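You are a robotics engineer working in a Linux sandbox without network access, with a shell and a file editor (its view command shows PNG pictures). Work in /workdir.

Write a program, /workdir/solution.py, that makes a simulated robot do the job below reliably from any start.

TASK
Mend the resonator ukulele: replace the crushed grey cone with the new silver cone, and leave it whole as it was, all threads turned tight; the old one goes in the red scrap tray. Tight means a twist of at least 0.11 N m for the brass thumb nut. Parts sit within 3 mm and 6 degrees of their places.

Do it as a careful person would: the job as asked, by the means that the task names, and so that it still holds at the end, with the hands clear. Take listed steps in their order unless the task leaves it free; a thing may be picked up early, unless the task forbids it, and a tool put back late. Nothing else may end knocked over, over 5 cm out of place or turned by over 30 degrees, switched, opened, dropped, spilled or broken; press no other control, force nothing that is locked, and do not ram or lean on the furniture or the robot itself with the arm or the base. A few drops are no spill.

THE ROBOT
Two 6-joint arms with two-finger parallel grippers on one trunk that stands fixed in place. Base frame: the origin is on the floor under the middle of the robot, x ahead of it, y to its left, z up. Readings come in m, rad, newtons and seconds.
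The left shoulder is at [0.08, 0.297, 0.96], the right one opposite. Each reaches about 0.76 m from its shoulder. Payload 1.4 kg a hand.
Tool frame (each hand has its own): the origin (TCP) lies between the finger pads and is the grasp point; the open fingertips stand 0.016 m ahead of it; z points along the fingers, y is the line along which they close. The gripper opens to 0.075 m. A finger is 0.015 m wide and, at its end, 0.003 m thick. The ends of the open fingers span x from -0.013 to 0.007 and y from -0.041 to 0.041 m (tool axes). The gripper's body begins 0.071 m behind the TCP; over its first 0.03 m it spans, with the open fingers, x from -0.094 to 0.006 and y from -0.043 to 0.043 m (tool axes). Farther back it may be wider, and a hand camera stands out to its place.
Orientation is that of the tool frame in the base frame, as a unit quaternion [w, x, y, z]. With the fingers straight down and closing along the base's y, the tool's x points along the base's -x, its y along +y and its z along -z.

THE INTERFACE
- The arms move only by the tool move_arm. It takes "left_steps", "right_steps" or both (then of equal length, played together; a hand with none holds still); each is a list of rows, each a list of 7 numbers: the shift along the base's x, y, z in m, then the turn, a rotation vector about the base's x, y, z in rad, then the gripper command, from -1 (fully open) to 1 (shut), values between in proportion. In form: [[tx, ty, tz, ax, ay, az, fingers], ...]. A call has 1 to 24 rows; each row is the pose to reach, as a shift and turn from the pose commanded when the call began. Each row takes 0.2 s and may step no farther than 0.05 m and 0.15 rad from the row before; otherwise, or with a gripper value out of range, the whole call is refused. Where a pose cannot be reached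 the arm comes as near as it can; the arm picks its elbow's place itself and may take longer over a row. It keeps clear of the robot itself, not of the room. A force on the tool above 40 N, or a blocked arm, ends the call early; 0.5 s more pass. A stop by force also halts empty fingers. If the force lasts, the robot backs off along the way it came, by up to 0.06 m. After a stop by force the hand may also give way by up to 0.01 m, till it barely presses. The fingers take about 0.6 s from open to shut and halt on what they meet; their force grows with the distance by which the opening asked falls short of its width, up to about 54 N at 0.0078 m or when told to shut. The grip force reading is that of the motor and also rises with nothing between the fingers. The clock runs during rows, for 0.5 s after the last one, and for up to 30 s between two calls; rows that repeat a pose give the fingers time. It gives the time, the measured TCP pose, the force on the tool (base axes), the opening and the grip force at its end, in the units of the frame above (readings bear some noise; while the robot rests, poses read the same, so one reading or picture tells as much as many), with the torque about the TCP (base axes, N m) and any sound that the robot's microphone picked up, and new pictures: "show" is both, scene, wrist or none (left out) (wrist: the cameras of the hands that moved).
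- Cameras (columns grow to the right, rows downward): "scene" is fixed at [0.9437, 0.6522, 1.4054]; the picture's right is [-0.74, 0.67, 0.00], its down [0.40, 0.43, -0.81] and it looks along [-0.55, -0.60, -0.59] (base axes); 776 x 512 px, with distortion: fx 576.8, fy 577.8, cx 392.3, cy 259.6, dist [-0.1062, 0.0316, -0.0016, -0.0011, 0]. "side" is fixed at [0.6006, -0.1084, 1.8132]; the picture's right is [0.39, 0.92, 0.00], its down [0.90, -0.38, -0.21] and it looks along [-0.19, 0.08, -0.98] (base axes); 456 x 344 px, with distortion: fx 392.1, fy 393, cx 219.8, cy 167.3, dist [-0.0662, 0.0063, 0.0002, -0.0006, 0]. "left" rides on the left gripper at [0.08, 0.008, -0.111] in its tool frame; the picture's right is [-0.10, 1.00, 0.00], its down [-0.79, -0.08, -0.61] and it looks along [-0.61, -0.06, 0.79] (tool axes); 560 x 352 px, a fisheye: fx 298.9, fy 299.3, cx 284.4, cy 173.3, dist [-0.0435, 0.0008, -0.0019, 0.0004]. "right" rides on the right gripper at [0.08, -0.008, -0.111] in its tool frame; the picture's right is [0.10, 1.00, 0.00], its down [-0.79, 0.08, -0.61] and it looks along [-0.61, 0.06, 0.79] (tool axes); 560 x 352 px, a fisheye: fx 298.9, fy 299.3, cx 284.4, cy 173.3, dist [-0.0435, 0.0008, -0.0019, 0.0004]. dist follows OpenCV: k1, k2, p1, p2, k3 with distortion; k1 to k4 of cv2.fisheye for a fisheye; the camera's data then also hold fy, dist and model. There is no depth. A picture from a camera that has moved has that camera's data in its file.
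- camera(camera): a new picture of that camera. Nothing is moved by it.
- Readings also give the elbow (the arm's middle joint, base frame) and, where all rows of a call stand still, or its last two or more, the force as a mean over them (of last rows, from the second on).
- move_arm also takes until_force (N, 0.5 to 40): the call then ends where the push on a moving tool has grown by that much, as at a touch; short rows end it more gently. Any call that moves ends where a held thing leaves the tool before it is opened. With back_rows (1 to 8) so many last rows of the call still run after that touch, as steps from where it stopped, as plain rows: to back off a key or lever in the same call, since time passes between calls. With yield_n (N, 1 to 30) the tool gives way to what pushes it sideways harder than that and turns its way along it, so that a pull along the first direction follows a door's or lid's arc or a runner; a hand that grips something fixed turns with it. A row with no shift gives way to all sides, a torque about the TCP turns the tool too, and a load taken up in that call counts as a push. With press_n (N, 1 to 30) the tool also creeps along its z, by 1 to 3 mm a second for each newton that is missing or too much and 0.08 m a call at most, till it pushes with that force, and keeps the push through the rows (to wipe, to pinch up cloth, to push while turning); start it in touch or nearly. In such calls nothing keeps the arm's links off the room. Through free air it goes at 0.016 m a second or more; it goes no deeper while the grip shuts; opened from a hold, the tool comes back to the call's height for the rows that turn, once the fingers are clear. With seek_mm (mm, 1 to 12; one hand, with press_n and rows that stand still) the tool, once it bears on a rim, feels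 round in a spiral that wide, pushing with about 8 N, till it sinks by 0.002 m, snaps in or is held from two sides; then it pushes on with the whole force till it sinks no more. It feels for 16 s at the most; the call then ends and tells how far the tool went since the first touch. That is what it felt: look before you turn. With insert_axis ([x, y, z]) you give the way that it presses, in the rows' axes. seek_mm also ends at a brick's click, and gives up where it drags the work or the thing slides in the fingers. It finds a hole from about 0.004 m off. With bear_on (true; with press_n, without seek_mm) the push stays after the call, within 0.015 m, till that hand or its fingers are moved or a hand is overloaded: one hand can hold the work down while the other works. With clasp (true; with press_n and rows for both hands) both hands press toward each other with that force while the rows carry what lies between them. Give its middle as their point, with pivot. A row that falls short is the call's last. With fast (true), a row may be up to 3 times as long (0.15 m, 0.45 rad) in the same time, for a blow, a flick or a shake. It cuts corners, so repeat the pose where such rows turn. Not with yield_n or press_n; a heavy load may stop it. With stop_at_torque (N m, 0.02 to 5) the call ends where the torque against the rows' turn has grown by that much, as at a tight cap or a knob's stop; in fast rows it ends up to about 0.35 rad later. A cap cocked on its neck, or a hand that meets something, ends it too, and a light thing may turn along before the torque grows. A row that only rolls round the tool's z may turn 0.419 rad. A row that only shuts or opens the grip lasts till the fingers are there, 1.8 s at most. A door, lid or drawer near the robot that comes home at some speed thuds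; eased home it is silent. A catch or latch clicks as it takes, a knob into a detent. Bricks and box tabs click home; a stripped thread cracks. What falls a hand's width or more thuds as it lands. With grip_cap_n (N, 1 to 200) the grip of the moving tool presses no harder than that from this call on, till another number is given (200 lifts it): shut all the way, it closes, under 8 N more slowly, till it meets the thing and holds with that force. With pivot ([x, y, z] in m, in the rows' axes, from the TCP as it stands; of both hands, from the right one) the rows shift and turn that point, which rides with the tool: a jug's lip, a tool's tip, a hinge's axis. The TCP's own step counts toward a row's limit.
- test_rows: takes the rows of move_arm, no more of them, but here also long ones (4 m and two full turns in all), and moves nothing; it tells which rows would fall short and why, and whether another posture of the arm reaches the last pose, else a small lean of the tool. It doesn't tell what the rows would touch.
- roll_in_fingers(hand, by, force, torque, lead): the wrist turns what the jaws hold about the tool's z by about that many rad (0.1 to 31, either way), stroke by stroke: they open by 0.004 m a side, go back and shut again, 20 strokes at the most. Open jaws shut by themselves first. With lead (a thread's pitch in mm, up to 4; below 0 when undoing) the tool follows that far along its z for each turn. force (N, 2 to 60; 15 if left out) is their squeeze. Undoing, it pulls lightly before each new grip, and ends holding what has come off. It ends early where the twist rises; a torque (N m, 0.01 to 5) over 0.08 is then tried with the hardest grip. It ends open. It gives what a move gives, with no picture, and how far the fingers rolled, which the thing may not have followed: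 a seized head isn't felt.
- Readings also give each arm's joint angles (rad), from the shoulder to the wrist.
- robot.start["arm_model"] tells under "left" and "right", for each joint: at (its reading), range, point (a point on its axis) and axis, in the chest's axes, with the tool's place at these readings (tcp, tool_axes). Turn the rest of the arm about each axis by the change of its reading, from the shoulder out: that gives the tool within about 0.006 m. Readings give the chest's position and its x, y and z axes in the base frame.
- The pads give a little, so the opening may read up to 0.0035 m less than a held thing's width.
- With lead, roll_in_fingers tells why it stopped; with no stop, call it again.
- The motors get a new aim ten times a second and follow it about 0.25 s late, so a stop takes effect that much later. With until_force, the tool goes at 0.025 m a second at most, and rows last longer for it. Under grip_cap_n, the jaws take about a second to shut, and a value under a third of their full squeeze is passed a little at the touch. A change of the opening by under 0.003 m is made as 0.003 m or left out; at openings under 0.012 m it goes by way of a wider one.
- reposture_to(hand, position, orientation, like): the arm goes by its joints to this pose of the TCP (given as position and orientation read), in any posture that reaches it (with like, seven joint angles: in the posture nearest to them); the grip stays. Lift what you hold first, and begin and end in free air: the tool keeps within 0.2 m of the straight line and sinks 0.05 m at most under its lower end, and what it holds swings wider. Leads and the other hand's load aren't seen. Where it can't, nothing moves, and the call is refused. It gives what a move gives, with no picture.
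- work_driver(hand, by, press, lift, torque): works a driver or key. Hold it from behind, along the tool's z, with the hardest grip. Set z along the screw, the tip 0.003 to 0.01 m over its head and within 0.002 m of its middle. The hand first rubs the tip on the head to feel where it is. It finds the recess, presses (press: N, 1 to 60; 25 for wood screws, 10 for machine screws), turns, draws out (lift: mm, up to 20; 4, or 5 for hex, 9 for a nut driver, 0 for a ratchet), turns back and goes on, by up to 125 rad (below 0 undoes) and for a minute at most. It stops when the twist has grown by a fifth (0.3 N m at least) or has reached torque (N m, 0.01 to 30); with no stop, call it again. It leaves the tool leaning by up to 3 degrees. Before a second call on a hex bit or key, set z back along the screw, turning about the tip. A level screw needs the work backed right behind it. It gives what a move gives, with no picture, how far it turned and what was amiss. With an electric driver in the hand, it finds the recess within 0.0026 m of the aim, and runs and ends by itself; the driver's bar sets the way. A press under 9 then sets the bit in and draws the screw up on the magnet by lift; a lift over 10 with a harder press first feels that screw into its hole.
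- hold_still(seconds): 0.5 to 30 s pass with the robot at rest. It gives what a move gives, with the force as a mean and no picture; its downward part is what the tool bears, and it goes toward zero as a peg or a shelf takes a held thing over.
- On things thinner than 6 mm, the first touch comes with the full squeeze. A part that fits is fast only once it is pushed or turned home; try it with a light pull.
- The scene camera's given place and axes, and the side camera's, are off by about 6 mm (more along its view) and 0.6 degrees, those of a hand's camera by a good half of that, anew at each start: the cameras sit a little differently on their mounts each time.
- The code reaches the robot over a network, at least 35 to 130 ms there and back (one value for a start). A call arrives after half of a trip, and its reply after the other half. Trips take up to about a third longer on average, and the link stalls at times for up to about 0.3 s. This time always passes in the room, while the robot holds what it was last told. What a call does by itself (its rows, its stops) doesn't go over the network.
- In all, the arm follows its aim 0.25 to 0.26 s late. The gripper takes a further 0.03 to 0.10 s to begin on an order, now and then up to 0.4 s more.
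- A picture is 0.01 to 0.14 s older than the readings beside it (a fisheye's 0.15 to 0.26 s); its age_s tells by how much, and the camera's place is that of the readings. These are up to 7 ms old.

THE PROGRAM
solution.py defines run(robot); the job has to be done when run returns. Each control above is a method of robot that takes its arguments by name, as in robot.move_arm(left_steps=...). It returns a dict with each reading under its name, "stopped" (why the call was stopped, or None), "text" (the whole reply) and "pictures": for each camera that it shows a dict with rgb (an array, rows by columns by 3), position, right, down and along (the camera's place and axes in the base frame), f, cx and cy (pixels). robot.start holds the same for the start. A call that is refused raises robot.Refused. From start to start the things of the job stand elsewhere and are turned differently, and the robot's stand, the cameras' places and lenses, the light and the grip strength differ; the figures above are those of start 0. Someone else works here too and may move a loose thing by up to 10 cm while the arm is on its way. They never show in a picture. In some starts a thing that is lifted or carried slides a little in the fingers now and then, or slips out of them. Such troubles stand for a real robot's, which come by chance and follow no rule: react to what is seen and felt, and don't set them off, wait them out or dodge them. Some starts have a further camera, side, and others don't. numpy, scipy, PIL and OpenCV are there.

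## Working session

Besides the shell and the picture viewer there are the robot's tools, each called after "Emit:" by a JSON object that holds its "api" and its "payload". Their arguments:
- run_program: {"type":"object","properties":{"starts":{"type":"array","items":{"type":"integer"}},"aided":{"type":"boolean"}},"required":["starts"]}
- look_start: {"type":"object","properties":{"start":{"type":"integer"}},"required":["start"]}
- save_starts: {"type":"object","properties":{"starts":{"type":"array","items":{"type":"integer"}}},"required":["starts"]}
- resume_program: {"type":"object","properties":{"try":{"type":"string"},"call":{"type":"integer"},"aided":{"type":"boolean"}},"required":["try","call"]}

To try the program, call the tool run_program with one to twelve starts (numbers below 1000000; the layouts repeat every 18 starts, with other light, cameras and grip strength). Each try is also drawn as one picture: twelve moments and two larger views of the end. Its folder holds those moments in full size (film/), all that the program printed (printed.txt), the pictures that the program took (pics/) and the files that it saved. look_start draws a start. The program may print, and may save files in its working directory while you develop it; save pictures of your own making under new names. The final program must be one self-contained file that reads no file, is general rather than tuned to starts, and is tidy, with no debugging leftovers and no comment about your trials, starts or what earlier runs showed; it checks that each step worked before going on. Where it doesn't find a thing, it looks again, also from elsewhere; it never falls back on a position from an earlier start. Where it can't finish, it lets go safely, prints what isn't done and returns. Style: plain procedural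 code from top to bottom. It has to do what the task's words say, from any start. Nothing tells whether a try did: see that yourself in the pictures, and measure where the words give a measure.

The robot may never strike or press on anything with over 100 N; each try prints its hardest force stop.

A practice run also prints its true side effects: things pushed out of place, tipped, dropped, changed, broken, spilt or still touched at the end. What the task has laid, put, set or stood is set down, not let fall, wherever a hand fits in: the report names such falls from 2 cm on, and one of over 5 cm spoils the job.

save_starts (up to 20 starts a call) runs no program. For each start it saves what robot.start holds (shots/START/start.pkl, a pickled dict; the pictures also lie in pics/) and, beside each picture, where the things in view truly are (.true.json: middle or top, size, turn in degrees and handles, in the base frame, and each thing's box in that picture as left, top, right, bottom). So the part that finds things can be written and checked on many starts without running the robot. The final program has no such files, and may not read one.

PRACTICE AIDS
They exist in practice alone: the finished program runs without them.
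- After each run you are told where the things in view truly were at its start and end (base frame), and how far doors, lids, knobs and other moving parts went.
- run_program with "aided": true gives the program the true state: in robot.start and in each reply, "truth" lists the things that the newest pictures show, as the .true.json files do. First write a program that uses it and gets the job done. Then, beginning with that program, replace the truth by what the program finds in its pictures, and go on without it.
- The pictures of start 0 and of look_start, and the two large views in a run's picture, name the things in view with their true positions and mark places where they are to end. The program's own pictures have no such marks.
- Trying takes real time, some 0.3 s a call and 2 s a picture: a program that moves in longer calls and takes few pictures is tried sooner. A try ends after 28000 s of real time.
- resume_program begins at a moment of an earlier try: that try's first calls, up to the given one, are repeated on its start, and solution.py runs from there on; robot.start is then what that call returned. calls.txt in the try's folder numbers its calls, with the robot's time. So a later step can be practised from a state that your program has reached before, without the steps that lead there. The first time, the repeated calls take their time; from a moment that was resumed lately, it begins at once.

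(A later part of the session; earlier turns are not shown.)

```bash
cd /workdir && cat src/c_vision.py src/d_arm.py
```

```text
# ---------------------------------------------------------------- finding outlines in pictures

def make_view(picture, pose):
    """A picture split into colour contrasts, with the camera's pose and the pixels that may be used."""
    rgb = cv2.GaussianBlur(picture['rgb'].astype(np.float32), (0, 0), 0.6)
    r, g, b = np.moveaxis(rgb, -1, 0)
    layers = np.stack([(r + g + b) / 3, g - r, (r + g) / 2 - b, b - r, 120 * (r + g - 2 * b) / (r + g + 30)])
    scale = cv2.GaussianBlur(layers[LIGHT], (0, 0), 2) + 30
    return SimpleNamespace(lens=picture, pose=pose, rgb=rgb, layers=layers, scale=scale,
                           clear=np.ones(r.shape, np.float32))


def hide(view, points, margin=3):
    """Leave out the part of the picture that a convex thing covers."""
    hull = cv2.convexHull(np.clip(project(view, points), -2000, 2000).round().astype(np.int32))
    cv2.fillConvexPoly(view.clear, hull, 0)
    cv2.polylines(view.clear, [hull], True, 0, 2 * margin)


def sample(image, pixels):
    return map_coordinates(image, [pixels[..., 1], pixels[..., 0]], order=1)


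def showing(view, shape, pose):
    """Which points of an outline show from the side on which the camera is."""
    toward = apply(inv(pose), view.pose[:3, 3]) - shape[:, :3]
    return shape[:, 8] * (toward[:, 0] * shape[:, 4] - toward[:, 1] * shape[:, 3]) >= 0


def top_down(view, images, middle, half, cell):
    """Images laid flat on the level plane through middle; rows run along y, columns along x."""
    steps = np.arange(-half, half + 1) * cell
    x, y = np.meshgrid(middle[0] + steps, middle[1] + steps)
    pixels = project(view, np.stack([x, y, np.full_like(x, middle[2])], -1)).astype(np.float32)
    return [cv2.remap(image, pixels[..., 0], pixels[..., 1], cv2.INTER_LINEAR) for image in images]


def search(view, shape, guess, reach, turns=(0.0,), cell=MM, count=1):
    """Slide an outline over the plane of its guessed pose: the best (score, pose) pairs."""
    eye = view.pose[:3, 3]
    plane = apply(guess, shape[:, :3])[:, 2].mean()
    size = int(1.3 * norm(shape[:, :2], axis=1).max() / cell) + 12
    span = int(reach / cell) + 1
    middle = np.r_[guess[:2, 3], plane]
    clear, scale, *layers = top_down(view, [view.clear, view.scale, *view.layers], middle, size + span, cell)
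    clear = cv2.erode(clear, np.ones((5, 5)))
    slopes = {}
    for layer in np.unique(shape[:, 6]).astype(int):
        flat = cv2.GaussianBlur(layers[layer], (0, 0), 1.0)
        slope = (cv2.Sobel(flat, -1, 1, 0) + 1j * cv2.Sobel(flat, -1, 0, 1)) / np.maximum(scale, 1)
        slopes[layer] = clear * slope / (abs(slope) + 0.15)
    best, best_turn = np.full((2 * span + 1,) * 2, -1.0), np.zeros((2 * span + 1,) * 2)
    for turn in turns:
        pose = guess @ level(0, 0, 0, turn)
        points, along = apply(pose, shape[:, :3]), shape[:, 3:6] @ pose[:3, :3].T
        shown = showing(view, shape, pose)
        points = eye + (points - eye) * ((plane - eye[2]) / (points[:, 2] - eye[2]))[:, None]
        column, row = np.clip(((points - middle)[:, :2] / cell).round().astype(int) + size, 0, 2 * size).T
        outward = along[:, 1] - 1j * along[:, 0]
        score = 0
        for layer, slope in slopes.items():
            for signed in (True, False):
                chosen = shown & (shape[:, 6] == layer) & ((shape[:, 7] != 0) == signed)
                if chosen.any():
                    stencil = np.zeros((2 * size + 1,) * 2, complex)
                    np.add.at(stencil, (row[chosen], column[chosen]),
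                              (outward * shape[:, 7] if signed else outward ** 2)[chosen])
                    field = slope if signed else slope ** 2 / (abs(slope) + 1e-9)
                    for part in (np.real, np.imag):
                        score = score + cv2.matchTemplate(np.float32(part(field)), np.float32(part(stencil)),
                                                          cv2.TM_CCORR) / shown.sum()
        best_turn[score > best] = turn
        best = np.maximum(best, score)
    found = []
    for _ in range(count):
        row, column = np.unravel_index(best.argmax(), best.shape)
        shift = level((column - span) * cell, (row - span) * cell, 0)
        found.append((best[row, column], shift @ guess @ level(0, 0, 0, best_turn[row, column])))
        cv2.circle(best, (int(column), int(row)), 5, -1, -1)
    return found


def find_edges(view, shape, pose, width):
    """Across each point of an outline, the strongest fitting edge within width pixels."""
    points = apply(pose, shape[:, :3])
    pixels = project(view, points)
    along = project(view, points + 0.1 * MM * shape[:, 3:6] @ pose[:3, :3].T) - pixels
    across = np.c_[-along[:, 1], along[:, 0]] / (norm(along, axis=1)[:, None] + 1e-12)
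    steps = np.arange(-width - 1, width + 1.01, 0.25)
    track = pixels[:, None] + across[:, None] * steps[:, None]
    profile = np.zeros(track.shape[:2])
    for layer in np.unique(shape[:, 6]).astype(int):
        profile[shape[:, 6] == layer] = sample(view.layers[layer], track[shape[:, 6] == layer])
    rise = profile[:, 8:] - profile[:, :-8]
    rise = np.where(shape[:, 7:8] == 0, abs(rise), rise * shape[:, 7:8])
    peak, each = rise.argmax(1), np.arange(len(shape))
    inner = np.clip(peak, 1, rise.shape[1] - 2)
    a, b, c = rise[each, inner - 1], rise[each, inner], rise[each, inner + 1]
    offset = steps[4:-4][inner] + 0.25 * np.clip(0.5 * (a - c) / (a - 2 * b + c - 1e-9), -1, 1)
    visible = (sample(view.clear, track[:, [0, len(steps) // 2, -1]]) > 0.99).all(1) & showing(view, shape, pose)
    strong = visible & (peak == inner) & (b > 0.045 * sample(view.scale, pixels))
    return pixels + across * offset[:, None], across, visible, strong


def fit(views, shape, start, spread, guess=None, widths=(4, 3, 2, 2)):
    """Fit an outline's pose to the edges in the views, near guess as far as spread says.

    Gives the pose, the share of the visible outline that lies on an edge, and how many points do.
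    """
    guess = start if guess is None else guess
    x = untwist(inv(guess) @ start) / spread

    def misses(x):
        points = apply(guess @ twist(x * spread), shape[:, :3])
        return np.concatenate([((project(view, points) - edge) * across).sum(1)[strong]
                               for view, (edge, across, _, strong) in zip(views, edges)])

    for width in widths:
        edges = [find_edges(view, shape, guess @ twist(x * spread), width) for view in views]
        for _ in range(4):
            miss = misses(x)
            slope = np.stack([(misses(x + 1e-3 * step) - miss) / 1e-3 for step in np.eye(6)], 1)
            weight = 2 / (1 + (miss / (0.25 * width)) ** 2)
            x = x - np.linalg.solve(slope.T * weight @ slope + np.eye(6), slope.T @ (weight * miss) + x)
    hits = int((abs(misses(x)) < 0.9).sum())
    return guess @ twist(x * spread), hits / max(1, sum(edge[2].sum() for edge in edges)), hits


def freedom(slide, rise, slant, turn):
    """Spread of a fit: millimetres along and above the thing's plane, degrees of slant and turn."""
    return np.array([slide * MM, slide * MM, rise * MM, slant * DEG, slant * DEG, turn * DEG])


# ---------------------------------------------------------------- the arms: read pose and true pose

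JOINTS = [0, 1, 3, 4, 5, 6]


def make_arm(robot, side):
    start, model = robot.start, robot.start['arm_model'][side]
    chest = rigid(squared_up(np.array(start['chest axes']).T), start['chest position'])
    axes = np.array(model['axis'])[JOINTS] @ chest[:3, :3].T
    arm = SimpleNamespace(robot=robot, side=side, axes=axes / norm(axes, axis=1)[:, None],
                          pivots=apply(chest, np.array(model['point'])[JOINTS]),
                          zero=np.array(model['at'])[JOINTS], limits=np.array(model['range'])[JOINTS],
                          tool=chest @ rigid(squared_up(np.array(model['tool_axes']).T), model['tcp']),
                          errors=np.zeros(len(ERROR_SPREAD)), opening=0.075, load=None, held=None, ready=False)
    take_reading(arm, start)
    arm.aim = arm.read
    arm.mount = arm.given_mount = inv(arm.read) @ camera_pose(start['pictures'][side])
    return arm


def take_reading(arm, reply):
    w, x, y, z = reply[arm.side + '_orientation']
    arm.reply = reply
    arm.read = rigid(Rotation.from_quat([x, y, z, w]).as_matrix(), reply[arm.side + '_position'])
    arm.angles = np.array(reply[arm.side + '_joint angles'])[JOINTS]
    arm.gap = reply[arm.side + '_finger_gap']


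def chain(arm, angles):
    """The tool's pose, and the joints' axes and pivots, at these joint angles."""
    pose, axes, pivots = np.eye(4), np.zeros((6, 3)), np.zeros((6, 3))
    for j in range(6):
        axes[j], pivots[j] = pose[:3, :3] @ arm.axes[j], apply(pose, arm.pivots[j])
        turn = rot(arm.axes[j] * (angles[j] - arm.zero[j]))
        pose = pose @ rigid(turn, arm.pivots[j] - turn @ arm.pivots[j])
    return pose @ arm.tool, axes, pivots


def joint_angles(arm, pose, seed=None):
    """Joint angles that give a read pose, elbow up; None beyond the arm's reach."""
    if seed is None:
        wrist = apply(pose, [-0.044, 0, -0.2]) - arm.pivots[0]
        bearing = np.arctan2(wrist[1], wrist[0])
        roll = wrap(np.arctan2(-pose[0, 1], pose[1, 1]) - bearing)
        seed = [bearing * arm.axes[0, 2], 0.7, 1.3, 1.0, np.pi / 2, roll * np.sign(arm.axes[5, 2])]
    angles = np.array(seed, float)
    for _ in range(25):
        tool, axes, pivots = chain(arm, angles)
        miss = np.r_[pose[:3, 3] - tool[:3, 3], 0.2 * cv2.Rodrigues(pose[:3, :3] @ tool[:3, :3].T)[0].ravel()]
        if norm(miss) < 0.02 * MM:
            return angles
        slope = np.r_[np.cross(axes, tool[:3, 3] - pivots).T, 0.2 * axes.T]
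        step = np.linalg.solve(slope.T @ slope + 1e-6 * np.eye(6), slope.T @ miss)
        angles += step * min(1, 0.4 / abs(step).max())
        angles[2] = max(angles[2], 0.3)
    return None


# Errors of an arm: six joint offsets, the sag of three joints under the arm's weight, and a height.
ERROR_SPREAD = np.array([0.01, 0.03, 0.03, 0.03, 0.03, 0.04, 0.03, 0.03, 0.05, 0.004])


def correction(arm, angles, errors):
    """What takes the read pose to the true one at these joint angles."""
    tool, axes, pivots = chain(arm, angles)
    lever = (axes * np.cross(apply(tool, [-0.044, 0, -0.15]) - pivots, -UP)).sum(1)
    offsets = errors[:6] + np.r_[0, errors[6:9], 0, 0] * lever
    return level(0, 0, errors[9]) @ chain(arm, angles + offsets)[0] @ inv(tool)


def true_pose(arm):
    return correction(arm, arm.angles, arm.errors) @ arm.read


def to_read(arm, pose, seed=None):
    """The read pose and the joint angles at which the tool truly has this pose; None, None if there are none."""
    read = pose if seed is None else inv(correction(arm, seed, arm.errors)) @ pose
    for _ in range(2):
        seed = joint_angles(arm, read, seed)
        if seed is None:
            return None, None
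        read = inv(correction(arm, seed, arm.errors)) @ pose
    return read, seed


def hand_pose(point, heading, tilt, pinch=(0, 0, 0)):
    """The tool's pose with its point pinch at point, the fingers leaning toward heading by tilt."""
    turn = rot(UP * heading) @ rot([0, -tilt, 0]) @ np.diag([-1.0, 1.0, -1.0])
    return rigid(turn, point - turn @ np.array(pinch, float))


def calibrate_mount(arm, picture):
    """Find the hand camera's place from the fingers in its picture."""
    view, outline = make_view(picture, arm.given_mount), finger_outline(arm.gap)
    sight = arm.given_mount[:3, 2]
    fits = [fit([view], outline, rigid(place=sight * depth * MM), freedom(10, 10, 0.3, 0.3), np.eye(4),
                (16, 10, 6, 4, 2, 2)) for depth in (-8, 0, 8)]
    pose, share, _ = max(fits, key=lambda found: found[1])
    return inv(pose) @ arm.given_mount, share


def hand_view(arm, hide_fingers=True):
    """The newest picture of the hand's camera."""
    tool = true_pose(arm)
    view = make_view(arm.reply['pictures'][arm.side], tool @ arm.mount)
    for block in finger_blocks(arm.gap) if hide_fingers else ():
        hide(view, apply(tool, block))
    return view


def calibrate_arm(arm, sightings):
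    """Fit the arm's errors to (joint angles, read pose, the level body's pose in the tool's frame) triples."""
    def misses(x):
        body, rows = level(x[0], x[1], DECK, x[2]), [x[3:]]
        for angles, read, seen in sightings:
            off = untwist(inv(body) @ correction(arm, angles, x[3:] * ERROR_SPREAD) @ read @ seen)
            rows.append(off / freedom(0.6, 0.4, 0.15, 0.15))
        return np.concatenate(rows)

    first = sightings[0][1] @ sightings[0][2]
    result = least_squares(misses, np.r_[first[:2, 3], yaw_of(first), arm.errors / ERROR_SPREAD],
                           loss='soft_l1', f_scale=2, x_scale='jac')
    arm.errors = result.x[3:] * ERROR_SPREAD
    return level(*result.x[:2], DECK, result.x[2]), np.sqrt(np.mean(result.fun ** 2))
```

```bash
cd /workdir && cat src/e_move.py src/f_things.py
```

```text
# ---------------------------------------------------------------- moving

CRUISE = DECK + 72 * MM
TIP = np.array([0, 0, 16 * MM])
BEAM_FRONT, BEAM_TOP = 0.172, 0.865


def bearing(arm, point):
    x, y = point[:2] - arm.pivots[0, :2]
    return np.arctan2(y, x)


def heading_of(tool):
    return np.arctan2(-tool[0, 1], tool[1, 1])


def pinch_pose(point, heading, tilt):
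    """The tool's pose for gripping what stands over point, with the fingertips' lowest corner at its height."""
    x = 6 * MM * min(tilt / 0.9, 1)
    return hand_pose(point + UP * (6 * MM - x) * np.sin(tilt), heading, tilt, TIP + [x, 0, 0])


def at_cruise(tool):
    return raised(tool, max(0, CRUISE - apply(tool, TIP)[2]))


def in_reach(arm, tool):
    """Whether the arm gets there with something to spare, and without its camera coming near its shoulder."""
    if norm(tool[:2, 3] - arm.pivots[0, :2]) > 0.72 or norm((tool @ arm.mount)[:2, 3] - arm.pivots[0, :2]) < 0.11:
        return False
    angles = to_read(arm, tool)[1]
    return angles is not None and angles[2] > 0.62 and \
        (angles > arm.limits[:, 0] + 0.07).all() and (angles < arm.limits[:, 1] - 0.07).all()


def play(arm, reads, openings, **options):
    """Run one call's rows, which go through these read poses at these finger openings."""
    rows = [[*(read[:3, 3] - arm.aim[:3, 3]).tolist(), *rotvec(read[:3, :3] @ arm.aim[:3, :3].T).tolist(),
             float(1 - opening / 0.0375)] for read, opening in zip(reads, openings)]
    take_reading(arm, arm.robot.move_arm(**{arm.side + '_steps': rows}, **options))
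    arm.opening, arm.aim = openings[-1], reads[-1]
    stopped, off = arm.reply['stopped'], untwist(inv(arm.aim) @ arm.read)
    off = max(norm(off[:3]), 0.15 * norm(off[3:]))
    if stopped or off > (4 if 'out of reach' in arm.reply['text'] else 20) * MM:
        arm.aim = arm.read
    if stopped and 'stop_at_torque' not in options or not stopped and off > 20 * MM:
        raise Trouble(stopped or 'the arm did not get where it was sent')


def follow(arm, poses, openings=None, look=False, **options):
    """Go through true poses, a row for each or as many as the rows' limits ask; with look, take a picture there."""
    pace = 3 if options.get('fast') else 1
    reads, gaps, angles = [arm.aim], [], arm.angles
    for pose, opening in zip(poses, openings or [arm.opening] * len(poses)):
        read, angles = to_read(arm, pose, angles)
        if read is None:
            raise Trouble('a pose is out of reach')
        last = reads[-1]
        shift, spin = read[:3, 3] - last[:3, 3], rotvec(read[:3, :3] @ last[:3, :3].T)
        count = int(max(norm(shift) / 0.048, norm(spin) / 0.148) / pace) + 1
        reads += [rigid(rot(spin * k) @ last[:3, :3], last[:3, 3] + shift * k)
                  for k in np.linspace(0, 1, count + 1)[1:]]
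        gaps += [opening] * count
    reads, gaps = reads[1:] + reads[-1:] * 2 * look, gaps + gaps[-1:] * 2 * look
    while len(reads) > 24:
        play(arm, reads[:20], gaps[:20], **options)
        reads, gaps = reads[20:], gaps[20:]
    play(arm, reads, gaps, **options, **({'show': 'wrist'} if look else {}))


def aimed_pose(arm):
    return correction(arm, arm.angles, arm.errors) @ arm.aim


def sweep_round(arm, start, end, step=0.04):
    """Poses from start to end that swing round the arm's base and turn the hand through its forward heading."""
    ends = []
    for tool in (start, end):
        angle, heading = bearing(arm, tool[:3, 3]), heading_of(tool)
        ends.append([norm(tool[:2, 3] - arm.pivots[0, :2]), angle, tool[2, 3], wrap(heading - angle),
                     *rotvec(tool[:3, :3] @ hand_pose(UP, heading, 0)[:3, :3].T) @ rot(UP * heading)])
    change = np.subtract(ends[1], ends[0])
    length = norm([change[0], change[1] * max(ends[0][0], ends[1][0]), change[2]])
    count = int(max(length / step, norm([change[1] + change[3], *change[4:6]]) / 0.135, abs(change[3]) / 0.2)) + 1
    poses = []
    for radius, angle, z, swing, *lean in np.linspace(*ends, count + 1)[1:]:
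        place = [*arm.pivots[0, :2] + radius * np.array([np.cos(angle), np.sin(angle)]), z]
        poses.append(rigid(rot(UP * (angle + swing)) @ rot(lean) @ np.diag([-1.0, 1.0, -1.0]), place))
    return poses


def move(arm, tool, step=0.03, **options):
    follow(arm, sweep_round(arm, aimed_pose(arm), tool, step), **options)


def travel(arm, tool, **options):
    """Go to a pose by way of a height at which the hand and its load clear everything on the table."""
    stops = [aimed_pose(arm), at_cruise(aimed_pose(arm)), at_cruise(tool), tool]
    poses = [pose for start, end in zip(stops, stops[1:]) if not np.allclose(start, end, atol=2 * MM)
             for pose in sweep_round(arm, start, end)]
    follow(arm, poses or [tool], **options)


def settle(arm, tool):
    """Go to a nearby pose exactly; gives the shift that makes up for the joints' friction there."""
    move(arm, tool, 0.015)
    trim = rigid(place=(tool - true_pose(arm))[:3, 3])
    follow(arm, [trim @ tool] * 2)
    return trim


def set_fingers(arm, opening, **options):
    play(arm, [arm.aim] * 3, [opening] * 3, **options)


def park(arm):
    side = 1 if arm.side == 'left' else -1
    arm.opening = 0.075
    travel(arm, hand_pose(np.array([0.26, 0.45 * side, 0.95]), 0.6 * side, 10 * DEG))


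# ---------------------------------------------------------------- the things, and looking for them

def make_thing(name, outline, hull, period=0, **more):
    """Something to be found; period is the turn, in degrees, after which it looks the same (0: any turn)."""
    return SimpleNamespace(name=name, outline=outline, hull=hull, period=period * DEG, pose=None, seated=False,
                           radius=norm(hull[0][:, :2], axis=1).max(), **more)


def make_part(name, outline, hull, grip, width, seat, depth, period=0):
    """A thing to be carried. In millimetres: how high it is gripped, how wide it is there, where it sits
    in the body's frame, and how far above that seat it meets its stud, pin or well."""
    return make_thing(name, outline, hull, period, grip=grip * MM, width=width * MM, depth=depth * MM,
                      seat=level(*np.array(seat) * MM))


def make_job(robot):
    job = SimpleNamespace(robot=robot, left=make_arm(robot, 'left'), right=make_arm(robot, 'right'), kept=None)
    job.body = make_thing('body', COVERED_BODY, BODY_HULL, 360)
    job.tray = make_thing('tray', TRAY, TRAY_HULL, 90)
    job.nuts = [make_part('thumb nut', NUT, mound(8, 8, 9), 2, 16, (x, y, 7), 3) for x, y in STUDS]
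    job.plate = make_part('cover plate', PLATE, mound(94.5, 45, 28.5), 19, 20, (0, 0, 0), 10, 360)
    job.bridge = make_part('bridge', BRIDGE, mound(22, 20, 16), 9.5, 4, (0, 0, 7), 6, 180)
    job.old_cone = make_part('crushed cone', CRUSHED_CONE, mound(75.5, 13, 33), 22.5, 24, (0, 0, -24), 24)
    job.new_cone = make_part('new cone', CONE, mound(75.5, 13, 33), 22.5, 24, (0, 0, -24), 24)
    job.parts = [*job.nuts, job.plate, job.bridge, job.old_cone, job.new_cone]
    for part in job.parts:
        part.seated = part is not job.new_cone
    return job


def place(job, thing, pose):
    """Note where a thing is; the seated parts go with the body."""
    thing.pose = pose
    for part in job.parts:
        if part.seated and job.body.pose is not None:
            part.pose = job.body.pose @ part.seat


def loose_things(job):
    return [thing for thing in (job.body, job.tray, *job.parts) if thing.pose is not None and not thing.seated]


def hide_others(job, view, thing, height):
    """Leave the other things out of a view, but not one on which a thing at this height would lie."""
    for other in loose_things(job):
        under = other is job.body and height > DECK - 30 * MM or other is job.tray and thing is job.old_cone
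        if other is not thing and not under:
            hide(view, apply(other.pose, np.vstack(other.hull)))
    return view


def outline_of(job, thing):
    return OPEN_BODY if thing is job.body and not job.plate.seated else thing.outline


def turns_of(thing):
    return np.arange(-thing.period / 2, thing.period / 2, 4 * DEG) if thing.period else [0.0]


def sight(job, arm, thing, reach=0.02):
    """Whether the newest picture shows a thing within reach of where it was last; its pose is then renewed."""
    if arm.load:
        arm.load.pose = true_pose(arm) @ arm.held
    outline, last = outline_of(job, thing), level(*thing.pose[:3, 3], yaw_of(thing.pose))
    view = hide_others(job, hand_view(arm), thing, last[2, 3])
    spread = freedom(3, min(2, thing.radius / 0.012), 0.4, 2)
    for span, turns in ((0, ()), (0.02, np.array([0, -4, 4]) * DEG), (reach, turns_of(thing)))[:2 + (reach > 0.02)]:
        guess = search(view, outline, last, span, turns, max(0.7 * MM, span / 90))[0][1] if span else last
        pose, share, hits = fit([view], outline, guess, spread, widths=(5, 3, 2, 2))
        note('sight', thing.name, span, round(share, 2), hits, pose=pose, was=last)
        if share > (0.6 if span else 0.75) and hits >= 16:
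            place(job, thing, pose)
            return True
    return False


def look_pose(arm, point, swing=0.0, tilt=10 * DEG, height=CRUISE):
    """A pose from which the hand's camera sees a point, as near as can be to this swing from the bearing and tilt."""
    outward = norm(point[:2] - arm.pivots[0, :2]) > 0.3
    for k in range(9):
        lean = tilt + 5 * DEG * k if outward else min(tilt, 10 * DEG)
        turn = swing * 0.8 ** k if outward else swing + np.copysign(10 * DEG * k, swing)
        tool = hand_pose(point, bearing(arm, point) + turn, lean, TIP + UP * (height - point[2]) / np.cos(lean))
        if in_reach(arm, tool):
            return tool
    raise Trouble('a place is too far off to be looked at')


def fixed_views(job):
    names = [name for name in ('scene', 'side') if name in job.robot.start['pictures']]
    pictures = [job.robot.camera(camera=name)['pictures'][name] for name in names]
    return [make_view(picture, camera_pose(picture)) for picture in pictures]


def table_views(arm):
    """Pictures of all the table that the arm can reach, taken from above and from both sides."""
    views, side = [], 1 if arm.side == 'left' else -1
    arm.opening = 0.075
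    for angle, swing in ((15, 95), (-15, 95), (-45, 95), (-30, -95), (0, -95), (30, -95)):
        place = arm.pivots[0] + rot(UP * side * angle * DEG) @ [0.41, 0, 0]
        tools = [hand_pose(np.r_[place[:2], z], side * (angle + swing) * DEG, 0, TIP) for z in (0.92, 0.9, 0.88)]
        travel(arm, next((tool for tool in tools if in_reach(arm, tool)), tools[-1]), look=True)
        views.append(hand_view(arm))
    return views


def likely_poses(job, views, thing, heights):
    """Where on the table the views suggest a thing to be, the likeliest first."""
    outline = np.vstack([SIDES, outline_of(job, thing)[::2]]) if thing is job.body else thing.outline
    cell, found = np.clip(thing.radius / 12, 1.5 * MM, 3 * MM), []
    for view in views:
        for height in heights:
            masked = hide_others(job, SimpleNamespace(**{**vars(view), 'clear': view.clear.copy()}), thing, height)
            found += search(masked, outline, level(0.45, 0.1, height), 0.45, turns_of(thing), cell, 3)
    poses = []
    for score, pose in sorted(found, key=lambda pair: -pair[0]):
        reached = thing is job.tray or norm(pose[:2, 3] - job.left.pivots[0, :2]) < 0.66 or thing is job.old_cone
        if reached and pose[0, 3] > BEAM_FRONT and all(norm((pose - other)[:3, 3]) > 0.03 for other in poses):
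            if len(poses) < 2: note('likely', thing.name, round(score, 2), pose=pose)
            poses.append(pose)
    return poses[:4]


def locate(job, arm, thing, swing=0.0, tilt=10 * DEG):
    """Find a thing with the hand's camera: where it was last, else near there, else anywhere on the table."""
    def found_at(pose):
        thing.pose = pose
        for height in (CRUISE, CRUISE + 0.08):
            try:
                travel(arm, look_pose(arm, thing.pose[:3, 3], swing, tilt, height), look=True)
            except Trouble:
                continue
            if sight(job, arm, thing, 0.13):
                return True
        return False

    if thing.pose is not None and found_at(thing.pose):
        return
    heights = [DECK] if thing is job.body else [TABLE] if thing is job.tray else [TABLE, DECK + 2 * MM]
    thing.pose = None
    park(arm)
    for take_views in (lambda: fixed_views(job), lambda: table_views(arm)):
        if any(found_at(pose) for pose in likely_poses(job, take_views(), thing, heights)):
            return
        thing.pose = None
    raise Trouble(f'the {thing.name} is nowhere to be seen')


def calibrate(job, arm):
    """Learn the arm's errors from pictures of the body taken in different postures."""
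    body, sightings = job.body, []
    stances = [(0, 10, 120), (-95, 10, 80), (-35, 30, 70), (0, 5, 70), (35, 30, 70), (95, 10, 80)]
    for swing, tilt, height in stances * 2:
        travel(arm, look_pose(arm, body.pose[:3, 3], swing * DEG, tilt * DEG, DECK + height * MM), look=True)
        view, outline, fits = hand_view(arm), outline_of(job, body), []
        for reach, turns in ((0.04, np.arange(-8, 9, 4) * DEG), (0.13, turns_of(body))):
            for rise in (0, -0.012, 0.012):
                guess = search(view, outline, raised(body.pose, rise), reach, turns, max(MM, reach / 90))[0][1]
                fits.append(fit([view], outline, guess, freedom(10, 10, 3, 5), widths=(6, 4, 3, 2, 2)))
            pose, share, hits = max(fits, key=lambda found: found[2])
            if share > 0.75 and hits > 60:
                break
        else:
            note('calibrate: no body', round(share, 2), hits)
            if not sightings:
                return False
            continue
        sightings.append((arm.angles, arm.read, inv(true_pose(arm)) @ pose))
        pose, misfit = calibrate_arm(arm, sightings)
        note('calibrate', round(share, 2), hits, round(misfit, 2), pose=pose)
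        if misfit > 2:
            sightings = sightings[-1:]
            pose, _ = calibrate_arm(arm, sightings)
        place(job, body, pose)
        if len(sightings) == len(stances):
            arm.ready = True
            break
    return arm.ready


def prepare_arm(job, arm):
    """Find the hand camera's place on its mount and the body on the table, and calibrate the arm by them."""
    park(arm)
    for _ in range(3):
        follow(arm, [aimed_pose(arm)], look=True)
        arm.mount, share = calibrate_mount(arm, arm.reply['pictures'][arm.side])
        note('mount', round(share, 2), pose=inv(arm.given_mount) @ arm.mount)
        if share > 0.6:
            break
        travel(arm, level(0.04, 0, 0) @ aimed_pose(arm))
    else:
        raise Trouble('the hand camera does not show the fingers')
    if job.body.pose is not None and calibrate(job, arm):
        return
    for take_views in (lambda: fixed_views(job), lambda: table_views(arm)):
        for job.body.pose in likely_poses(job, take_views(), job.body, [DECK]):
            if calibrate(job, arm):
                return
    raise Trouble('the ukulele is nowhere to be seen')
```

```bash
cd /workdir && cat src/g_room.py src/h_carry.py
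```

```text
# ---------------------------------------------------------------- free room on the table, and choosing grips

CELL, HALF, MAP_MIDDLE = 4 * MM, 150, np.array([0.45, 0.1, TABLE])
MAP_X, MAP_Y = np.meshgrid(*(MAP_MIDDLE[k] + np.arange(-HALF, HALF + 1) * CELL for k in (0, 1)))
TILTS = np.array([10, 15, 5, 0, 20, 25, 30, 35, 40, 45, 50]) * DEG
SWINGS = np.array([0, -20, 20, -40, 40, -60, 60, -75, 75, -90, 90]) * DEG


def cells(points):
    return np.clip(((points[:, :2] - MAP_MIDDLE[:2]) / CELL).round().astype(np.int32) + HALF, 0, 2 * HALF)


def footprint(points, margin=0.0):
    """The map's cells under a convex thing, and those within margin of it."""
    outside = np.ones(MAP_X.shape, np.uint8)
    cv2.fillConvexPoly(outside, cv2.convexHull(cells(points)), 0)
    return room_in(outside) <= margin


def room_in(free):
    return cv2.distanceTransform(np.uint8(free), cv2.DIST_L2, cv2.DIST_MASK_PRECISE) * CELL


def tint_of(view):
    r, g, b = np.moveaxis(np.log(cv2.GaussianBlur(view.rgb, (0, 0), 1.0) + 10), -1, 0)
    return np.stack([g - r, g - b], -1)


def mat_in(job, view):
    """The map's cells that a view shows, and those in which it shows the green mat."""
    green = np.float32(norm(tint_of(view) - job.tint, axis=-1) < 0.1)
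    shown, green = top_down(view, [view.clear, green], MAP_MIDDLE, HALF, CELL)
    shown = (shown > 0.99) & (np.hypot(MAP_X - view.pose[0, 3], MAP_Y - view.pose[1, 3]) < 0.6)
    return shown, shown & (green > 0.6)


def map_table(job, views):
    """Note where the mat is bare, where it is bare but for tape, and where other things lie on it."""
    tints = np.vstack([tint_of(view)[view.clear > 0] for view in views])
    job.tint = np.median(tints[(abs(tints - (0.25, 0.2)) < (0.18, 0.22)).all(1) & (tints.sum(1) > 0.22)], 0)
    job.mat = np.any([mat_in(job, hide_others(job, view, None, TABLE))[1] for view in views], 0)
    job.mat = cv2.medianBlur(np.uint8(job.mat), 3) > 0
    job.flat = room_in(room_in(~job.mat) <= 14 * MM) > 14 * MM
    wide = room_in(job.flat) > 12 * MM
    job.clutter = footprint(np.c_[MAP_X[wide], MAP_Y[wide]]) & ~job.flat
    for thing in loose_things(job):
        job.clutter &= ~footprint(apply(thing.pose, thing.hull[0]), 20 * MM)


def height_map(job, part):
    """How high the things other than a part stand over each cell of the map."""
    heights = np.where(MAP_X < BEAM_FRONT, BEAM_TOP, TABLE + 35 * MM * job.clutter)
    for other in (job.body, job.tray, *job.parts):
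        if other is not part and other.pose is not None:
            foot, top = (apply(other.pose, points) for points in other.hull)
            for points, z in ((foot, (foot[:, 2].mean() + top[:, 2].max()) / 2), (top, top[:, 2].max())):
                heights = np.maximum(heights, z * footprint(points))
    return cv2.dilate(heights, np.ones((3, 3)))


def free_spots(job, arm, part):
    """Places on the table where a part can wait, the best first."""
    free = (job.flat if part is job.plate else job.mat) & (MAP_X > BEAM_FRONT + 15 * MM)
    taken = [(thing, thing.pose) for thing in loose_things(job) if thing is not part]
    if part is not job.plate and job.kept is not None:
        taken.append((job.plate, job.kept))
    for thing, pose in taken:
        free &= ~footprint(apply(pose, thing.hull[0]), 8 * MM)
    room = room_in(free) - part.radius
    far = np.hypot(MAP_X - arm.pivots[0, 0], MAP_Y - arm.pivots[0, 1])
    way = np.hypot(MAP_X - part.pose[0, 3], MAP_Y - part.pose[1, 3])
    cost = 0.2 * way + np.maximum(0, far - 0.46) + np.maximum(0, 0.3 - far) - 2 * np.minimum(room, 0.02)
    least = 0 if part is job.plate else 8 * MM
    cost[(room <= least) | (far > 0.69)] = np.inf
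    spots = []
    while len(spots) < 60 and np.isfinite(cost.min()):
        best = np.unravel_index(cost.argmin(), cost.shape)
        spots.append(level(MAP_X[best], MAP_Y[best], TABLE))
        cost[np.hypot(MAP_X - MAP_X[best], MAP_Y - MAP_Y[best]) < 15 * MM] = np.inf
    return spots


def check_spot(job, arm, part, spot):
    """Make sure by the newest picture that nothing has been put on a place since the map was made."""
    view = hide_others(job, hand_view(arm), None, TABLE)
    shown, green = mat_in(job, view)
    area = footprint(apply(spot, part.hull[0]), 0 if part is job.plate else 8 * MM)
    shown &= area & (room_in(job.mat) > CELL)
    note('spot', part.name, shown.sum(), 'of', area.sum(), 'green', (shown & green).sum())
    if (shown & ~green).sum() > 0.2 * area.sum():
        job.mat[area] = job.flat[area] = False
        raise Trouble(f'the place for the {part.name} is taken')


def clears(arm, tool, gap, heights):
    """Whether the hand above its fingertips, and its camera, stay over the heights."""
    gripper = np.array([(x, y, -56) for x in (6, -44, -94) for y in (-45, 0, 45)]) * MM
    camera = apply(arm.mount, np.array([(x, y, 0) for x in (-20, 0, 20) for y in (-20, 20)]) * MM)
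    points = apply(tool, np.vstack([*finger_blocks(gap)[2:4], gripper, camera]))
    column, row = cells(points).T
    return (points[:, 2] > heights[row, column] + 5 * MM).all()


def usable(arm, tool, part, heights):
    return clears(arm, tool, part.width + 12 * MM, heights) and in_reach(arm, tool) and in_reach(arm, at_cruise(tool))


def grip_pose(part, heading, tilt):
    return pinch_pose(apply(part.pose, UP * part.grip), heading, tilt)


def squared_to(part, heading):
    """A part's pose once fingers with this heading have shut on it: its y axis lies along them."""
    yaw = heading + np.pi / 2
    if part.period and abs(wrap(yaw - yaw_of(part.pose))) > np.pi / 2:
        yaw += np.pi
    return level(*part.pose[:3, 3], yaw)


def placing(arm, part, held, goal, keyed, heights):
    """The goal, turned as suits the arm unless it is keyed; None if the hand cannot put the part there."""
    ahead = bearing(arm, goal[:3, 3]) - heading_of(goal @ inv(held))
    for turn in [0] if keyed else ahead + SWINGS:
        turned = goal @ level(0, 0, 0, turn)
        if usable(arm, turned @ inv(held), part, heights):
            return turned
    return None


def choose_grip(job, arm, part, goals, keyed=False, tilts=TILTS):
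    """The heading and tilt with which a part can be both taken and put at the first goal that allows any."""
    heights, grips = height_map(job, part), []
    ahead = bearing(arm, part.pose[:3, 3])
    swings = wrap(yaw_of(part.pose) - ahead + np.array([-np.pi, np.pi]) / 2) if part.period else SWINGS
    for tilt in tilts:
        for heading in ahead + np.array(sorted(swings, key=abs)):
            if usable(arm, grip_pose(part, heading, tilt), part, heights):
                grips.append((heading, tilt, inv(grip_pose(part, heading, tilt)) @ squared_to(part, heading)))
                if not part.period:
                    break
    for goal in goals:
        for heading, tilt, held in grips:
            if placing(arm, part, held, goal, keyed, heights) is not None:
                note('grip', arm.side, part.name, 'swing', round(wrap(heading - ahead) / DEG), 'tilt', round(tilt / DEG), pose=goal)
                return SimpleNamespace(heading=heading, tilt=tilt, goal=goal)
    raise Trouble(f'the {part.name} cannot be taken where it is to go')


# ---------------------------------------------------------------- taking and putting

def shut_opening(part):
    return max(0.0, part.width - 5 * MM)


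def holds(arm):
    return arm.load is not None and arm.gap > shut_opening(arm.load) + 1.2 * MM


def measure_load(arm):
    """Renew, by the newest picture, how the load sits in the fingers, where it may have slid."""
    part, tool = arm.load, true_pose(arm)
    if not holds(arm):
        raise Trouble(f'the {part.name} slipped from the fingers')
    view = hand_view(arm, hide_fingers=part.outline is not NUT)
    spread = np.array([0.5 * MM, 2 * MM, min(2 * MM, part.radius / 20), 2 * DEG, 0.5 * DEG, 0.7 * DEG])
    slides = [level(*TIP) @ twist(np.r_[x * MM, 0, z * MM, 0, pitch * DEG, 0]) @ level(*-TIP)
              for x in (0, -4, 4) for z in (0, 4) for pitch in (0, -7, 7, -15, 15)]
    for tried, least in ((slides[:1], 0.7), (slides, 0.5)):
        pose, share, hits = max((fit([view], part.outline, tool @ slide @ arm.held, spread, widths=(5, 3, 2, 2))
                                 for slide in tried), key=lambda found: found[2])
        note('held', part.name, len(tried), round(share, 2), hits, pose=pose, was=tool @ arm.held)
        if share > least:
            part.pose, arm.held = pose, inv(tool) @ pose
            return
    raise Trouble(f'the {part.name} sits badly in the fingers')


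def hover(job, arm, part, heading, tilt):
    """Bring the open fingers a little over a part and see afresh where it is."""
    arm.opening = part.width + 12 * MM
    tool = raised(grip_pose(part, heading, tilt), 25 * MM)
    near = norm((aimed_pose(arm) - tool)[:2, 3]) < 12 * MM
    (move if near else travel)(arm, tool, look=True)
    if not sight(job, arm, job.body if part.seated else part):
        raise Trouble(f'the {part.name} is no longer where it was')


def pick(job, arm, part, heading, tilt):
    """Take a part, lift it clear of what it stood on, and check that it came and came alone."""
    yaw = yaw_of(part.pose)
    hover(job, arm, part, heading, tilt)
    if part.period:
        heading += wrap(yaw_of(part.pose) - yaw)
    tool = grip_pose(part, heading, tilt)
    settle(arm, tool)
    set_fingers(arm, shut_opening(part))
    arm.load, arm.held, arm.came_from = part, inv(true_pose(arm)) @ squared_to(part, heading), tool
    arm.held[1, 3] = 0
    note('shut', part.name, arm.gap, arm.reply[arm.side + '_finger_force'], pose=true_pose(arm), was=tool)
    if not holds(arm):
        arm.load = None
        raise Trouble(f'the fingers missed the {part.name}')
    was_seated, deck, part.seated = part.seated, job.body.pose, False
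    move(arm, raised(tool, 2 * part.depth + 4 * MM if was_seated else 15 * MM), 6 * MM, look=True)
    truth(part.name)
    if was_seated and holds(arm) and sight(job, arm, job.body) and \
            apply(inv(deck) @ job.body.pose, part.seat[:3, 3])[2] > part.seat[2, 3] + 3 * MM:
        move(arm, tool, 6 * MM)
        arm.load, part.seated = None, True
        raise Trouble(f'the {part.name} is not free')
    measure_load(arm)
    under_beam = BEAM_FRONT + part.radius + 8 * MM - part.pose[0, 3]
    if under_beam > 0:
        move(arm, level(under_beam, 0, 0) @ aimed_pose(arm), 0.01)


def bring_over(job, arm, goals, base, keyed=False):
    """Carry the load to just over the first goal that can be reached; gives that goal as seen from there."""
    part, heights = arm.load, height_map(job, arm.load)
    goal = next((turned for goal in goals
                 if (turned := placing(arm, part, arm.held, goal, keyed, heights)) is not None), None)
    if goal is None:
        raise Trouble(f'there is no place in reach for the {part.name}')
    if base is None:
        travel(arm, raised(goal, 45 * MM) @ inv(arm.held), look=True)
        measure_load(arm)
        check_spot(job, arm, part, goal)
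        return goal
    on_base = inv(base.pose) @ goal
    travel(arm, at_cruise(goal @ inv(arm.held)), look=True)
    for rise in (None, 2 * part.depth + 4 * MM):
        if rise:
            move(arm, raised(base.pose @ on_base, rise) @ inv(arm.held), look=True)
        measure_load(arm)
        if not sight(job, arm, base):
            raise Trouble(f'the {base.name} is no longer where it was')
    return base.pose @ on_base


def press_home(arm, goal, always_stir=False):
    """Lower the load onto its stud, pin or well, stir it till it drops in, and press it down."""
    part = arm.load
    trim = settle(arm, raised(goal, part.depth + 2 * MM) @ inv(arm.held))

    def go(rise, offsets=((0, 0, 0),)):
        follow(arm, [trim @ level(x, y, rise) @ goal @ level(0, 0, 0, turn) @ inv(arm.held) for x, y, turn in offsets])
        note('press', part.name, arm.reply[arm.side + '_ft_force'], pose=true_pose(arm) @ arm.held, was=goal)
        return (inv(goal) @ true_pose(arm) @ arm.held)[2, 3]

    entry = min(part.depth, 6 * MM)
    push = part.depth - entry - 3 * MM
    height = go(push, [(0, 0, 0)])
    for radius in np.array([1.5, 2.7, 4]) * MM:
        if height < part.depth - entry / 2 and not always_stir:
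            break
        angles, always_stir = np.arange(10) * np.pi / 4, False
        height = go(push, [(radius * np.cos(a), radius * np.sin(a), radius * 6 * np.sin(2.5 * a) * bool(part.period))
                           for a in angles] + [(0, 0, 0)])
    if height < part.depth - entry / 2 and push > -3 * MM:
        height = go(-3 * MM)
    truth(part.name)
    if not holds(arm) or height > entry / 2:
        raise Trouble(f'the {part.name} does not go into its seat')


def release(arm):
    """Open the fingers, rise a little, and take a picture."""
    part = arm.load
    part.pose = true_pose(arm) @ arm.held
    set_fingers(arm, part.width + 12 * MM)
    arm.load = None
    move(arm, raised(aimed_pose(arm), 35 * MM), 0.015, look=True)
    truth(part.name)


def lower_onto(arm, goal):
    tool = goal @ inv(arm.held)
    follow(arm, [raised(tool, rise * MM) for rise in (20, 8, 2, -2, -4)])
    release(arm)


def set_aside(job, arm):
    """Put the load on a free place on the table."""
    part = arm.load
    lower_onto(arm, bring_over(job, arm, free_spots(job, arm, part), None))
    if not sight(job, arm, part):
        raise Trouble(f'the {part.name} does not lie where it was put')


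def fetch(job, arm, part, goals, keyed=False, tilts=TILTS):
    """Find a part and take it with a grip that suits one of the goals."""
    thing = job.body if part.seated else part
    try:
        grip = choose_grip(job, arm, part, goals(), keyed, tilts)
        locate(job, arm, thing, wrap(grip.heading - bearing(arm, part.pose[:3, 3])), grip.tilt)
    except Trouble:
        locate(job, arm, thing)
    grip = choose_grip(job, arm, part, goals(), keyed, tilts)
    pick(job, arm, part, grip.heading, grip.tilt)


def let_go(job):
    """Leave both hands empty and clear of the work, with whatever they held set down."""
    for arm in (job.left, job.right):
        for _ in range(3):
            if holds(arm):
                try:
                    move(arm, at_cruise(aimed_pose(arm)), 0.01)
                    set_aside(job, arm)
                except Trouble as trouble:
                    note('let go:', trouble)
        if holds(arm):
            travel(arm, arm.came_from)
        elif arm.load:
            arm.load.pose = level(*(true_pose(arm) @ arm.held)[:2, 3], TABLE, yaw_of(true_pose(arm) @ arm.held))
        arm.load = None
        set_fingers(arm, min(0.075, arm.gap + 10 * MM), grip_cap_n=200)
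        move(arm, at_cruise(aimed_pose(arm)))
```

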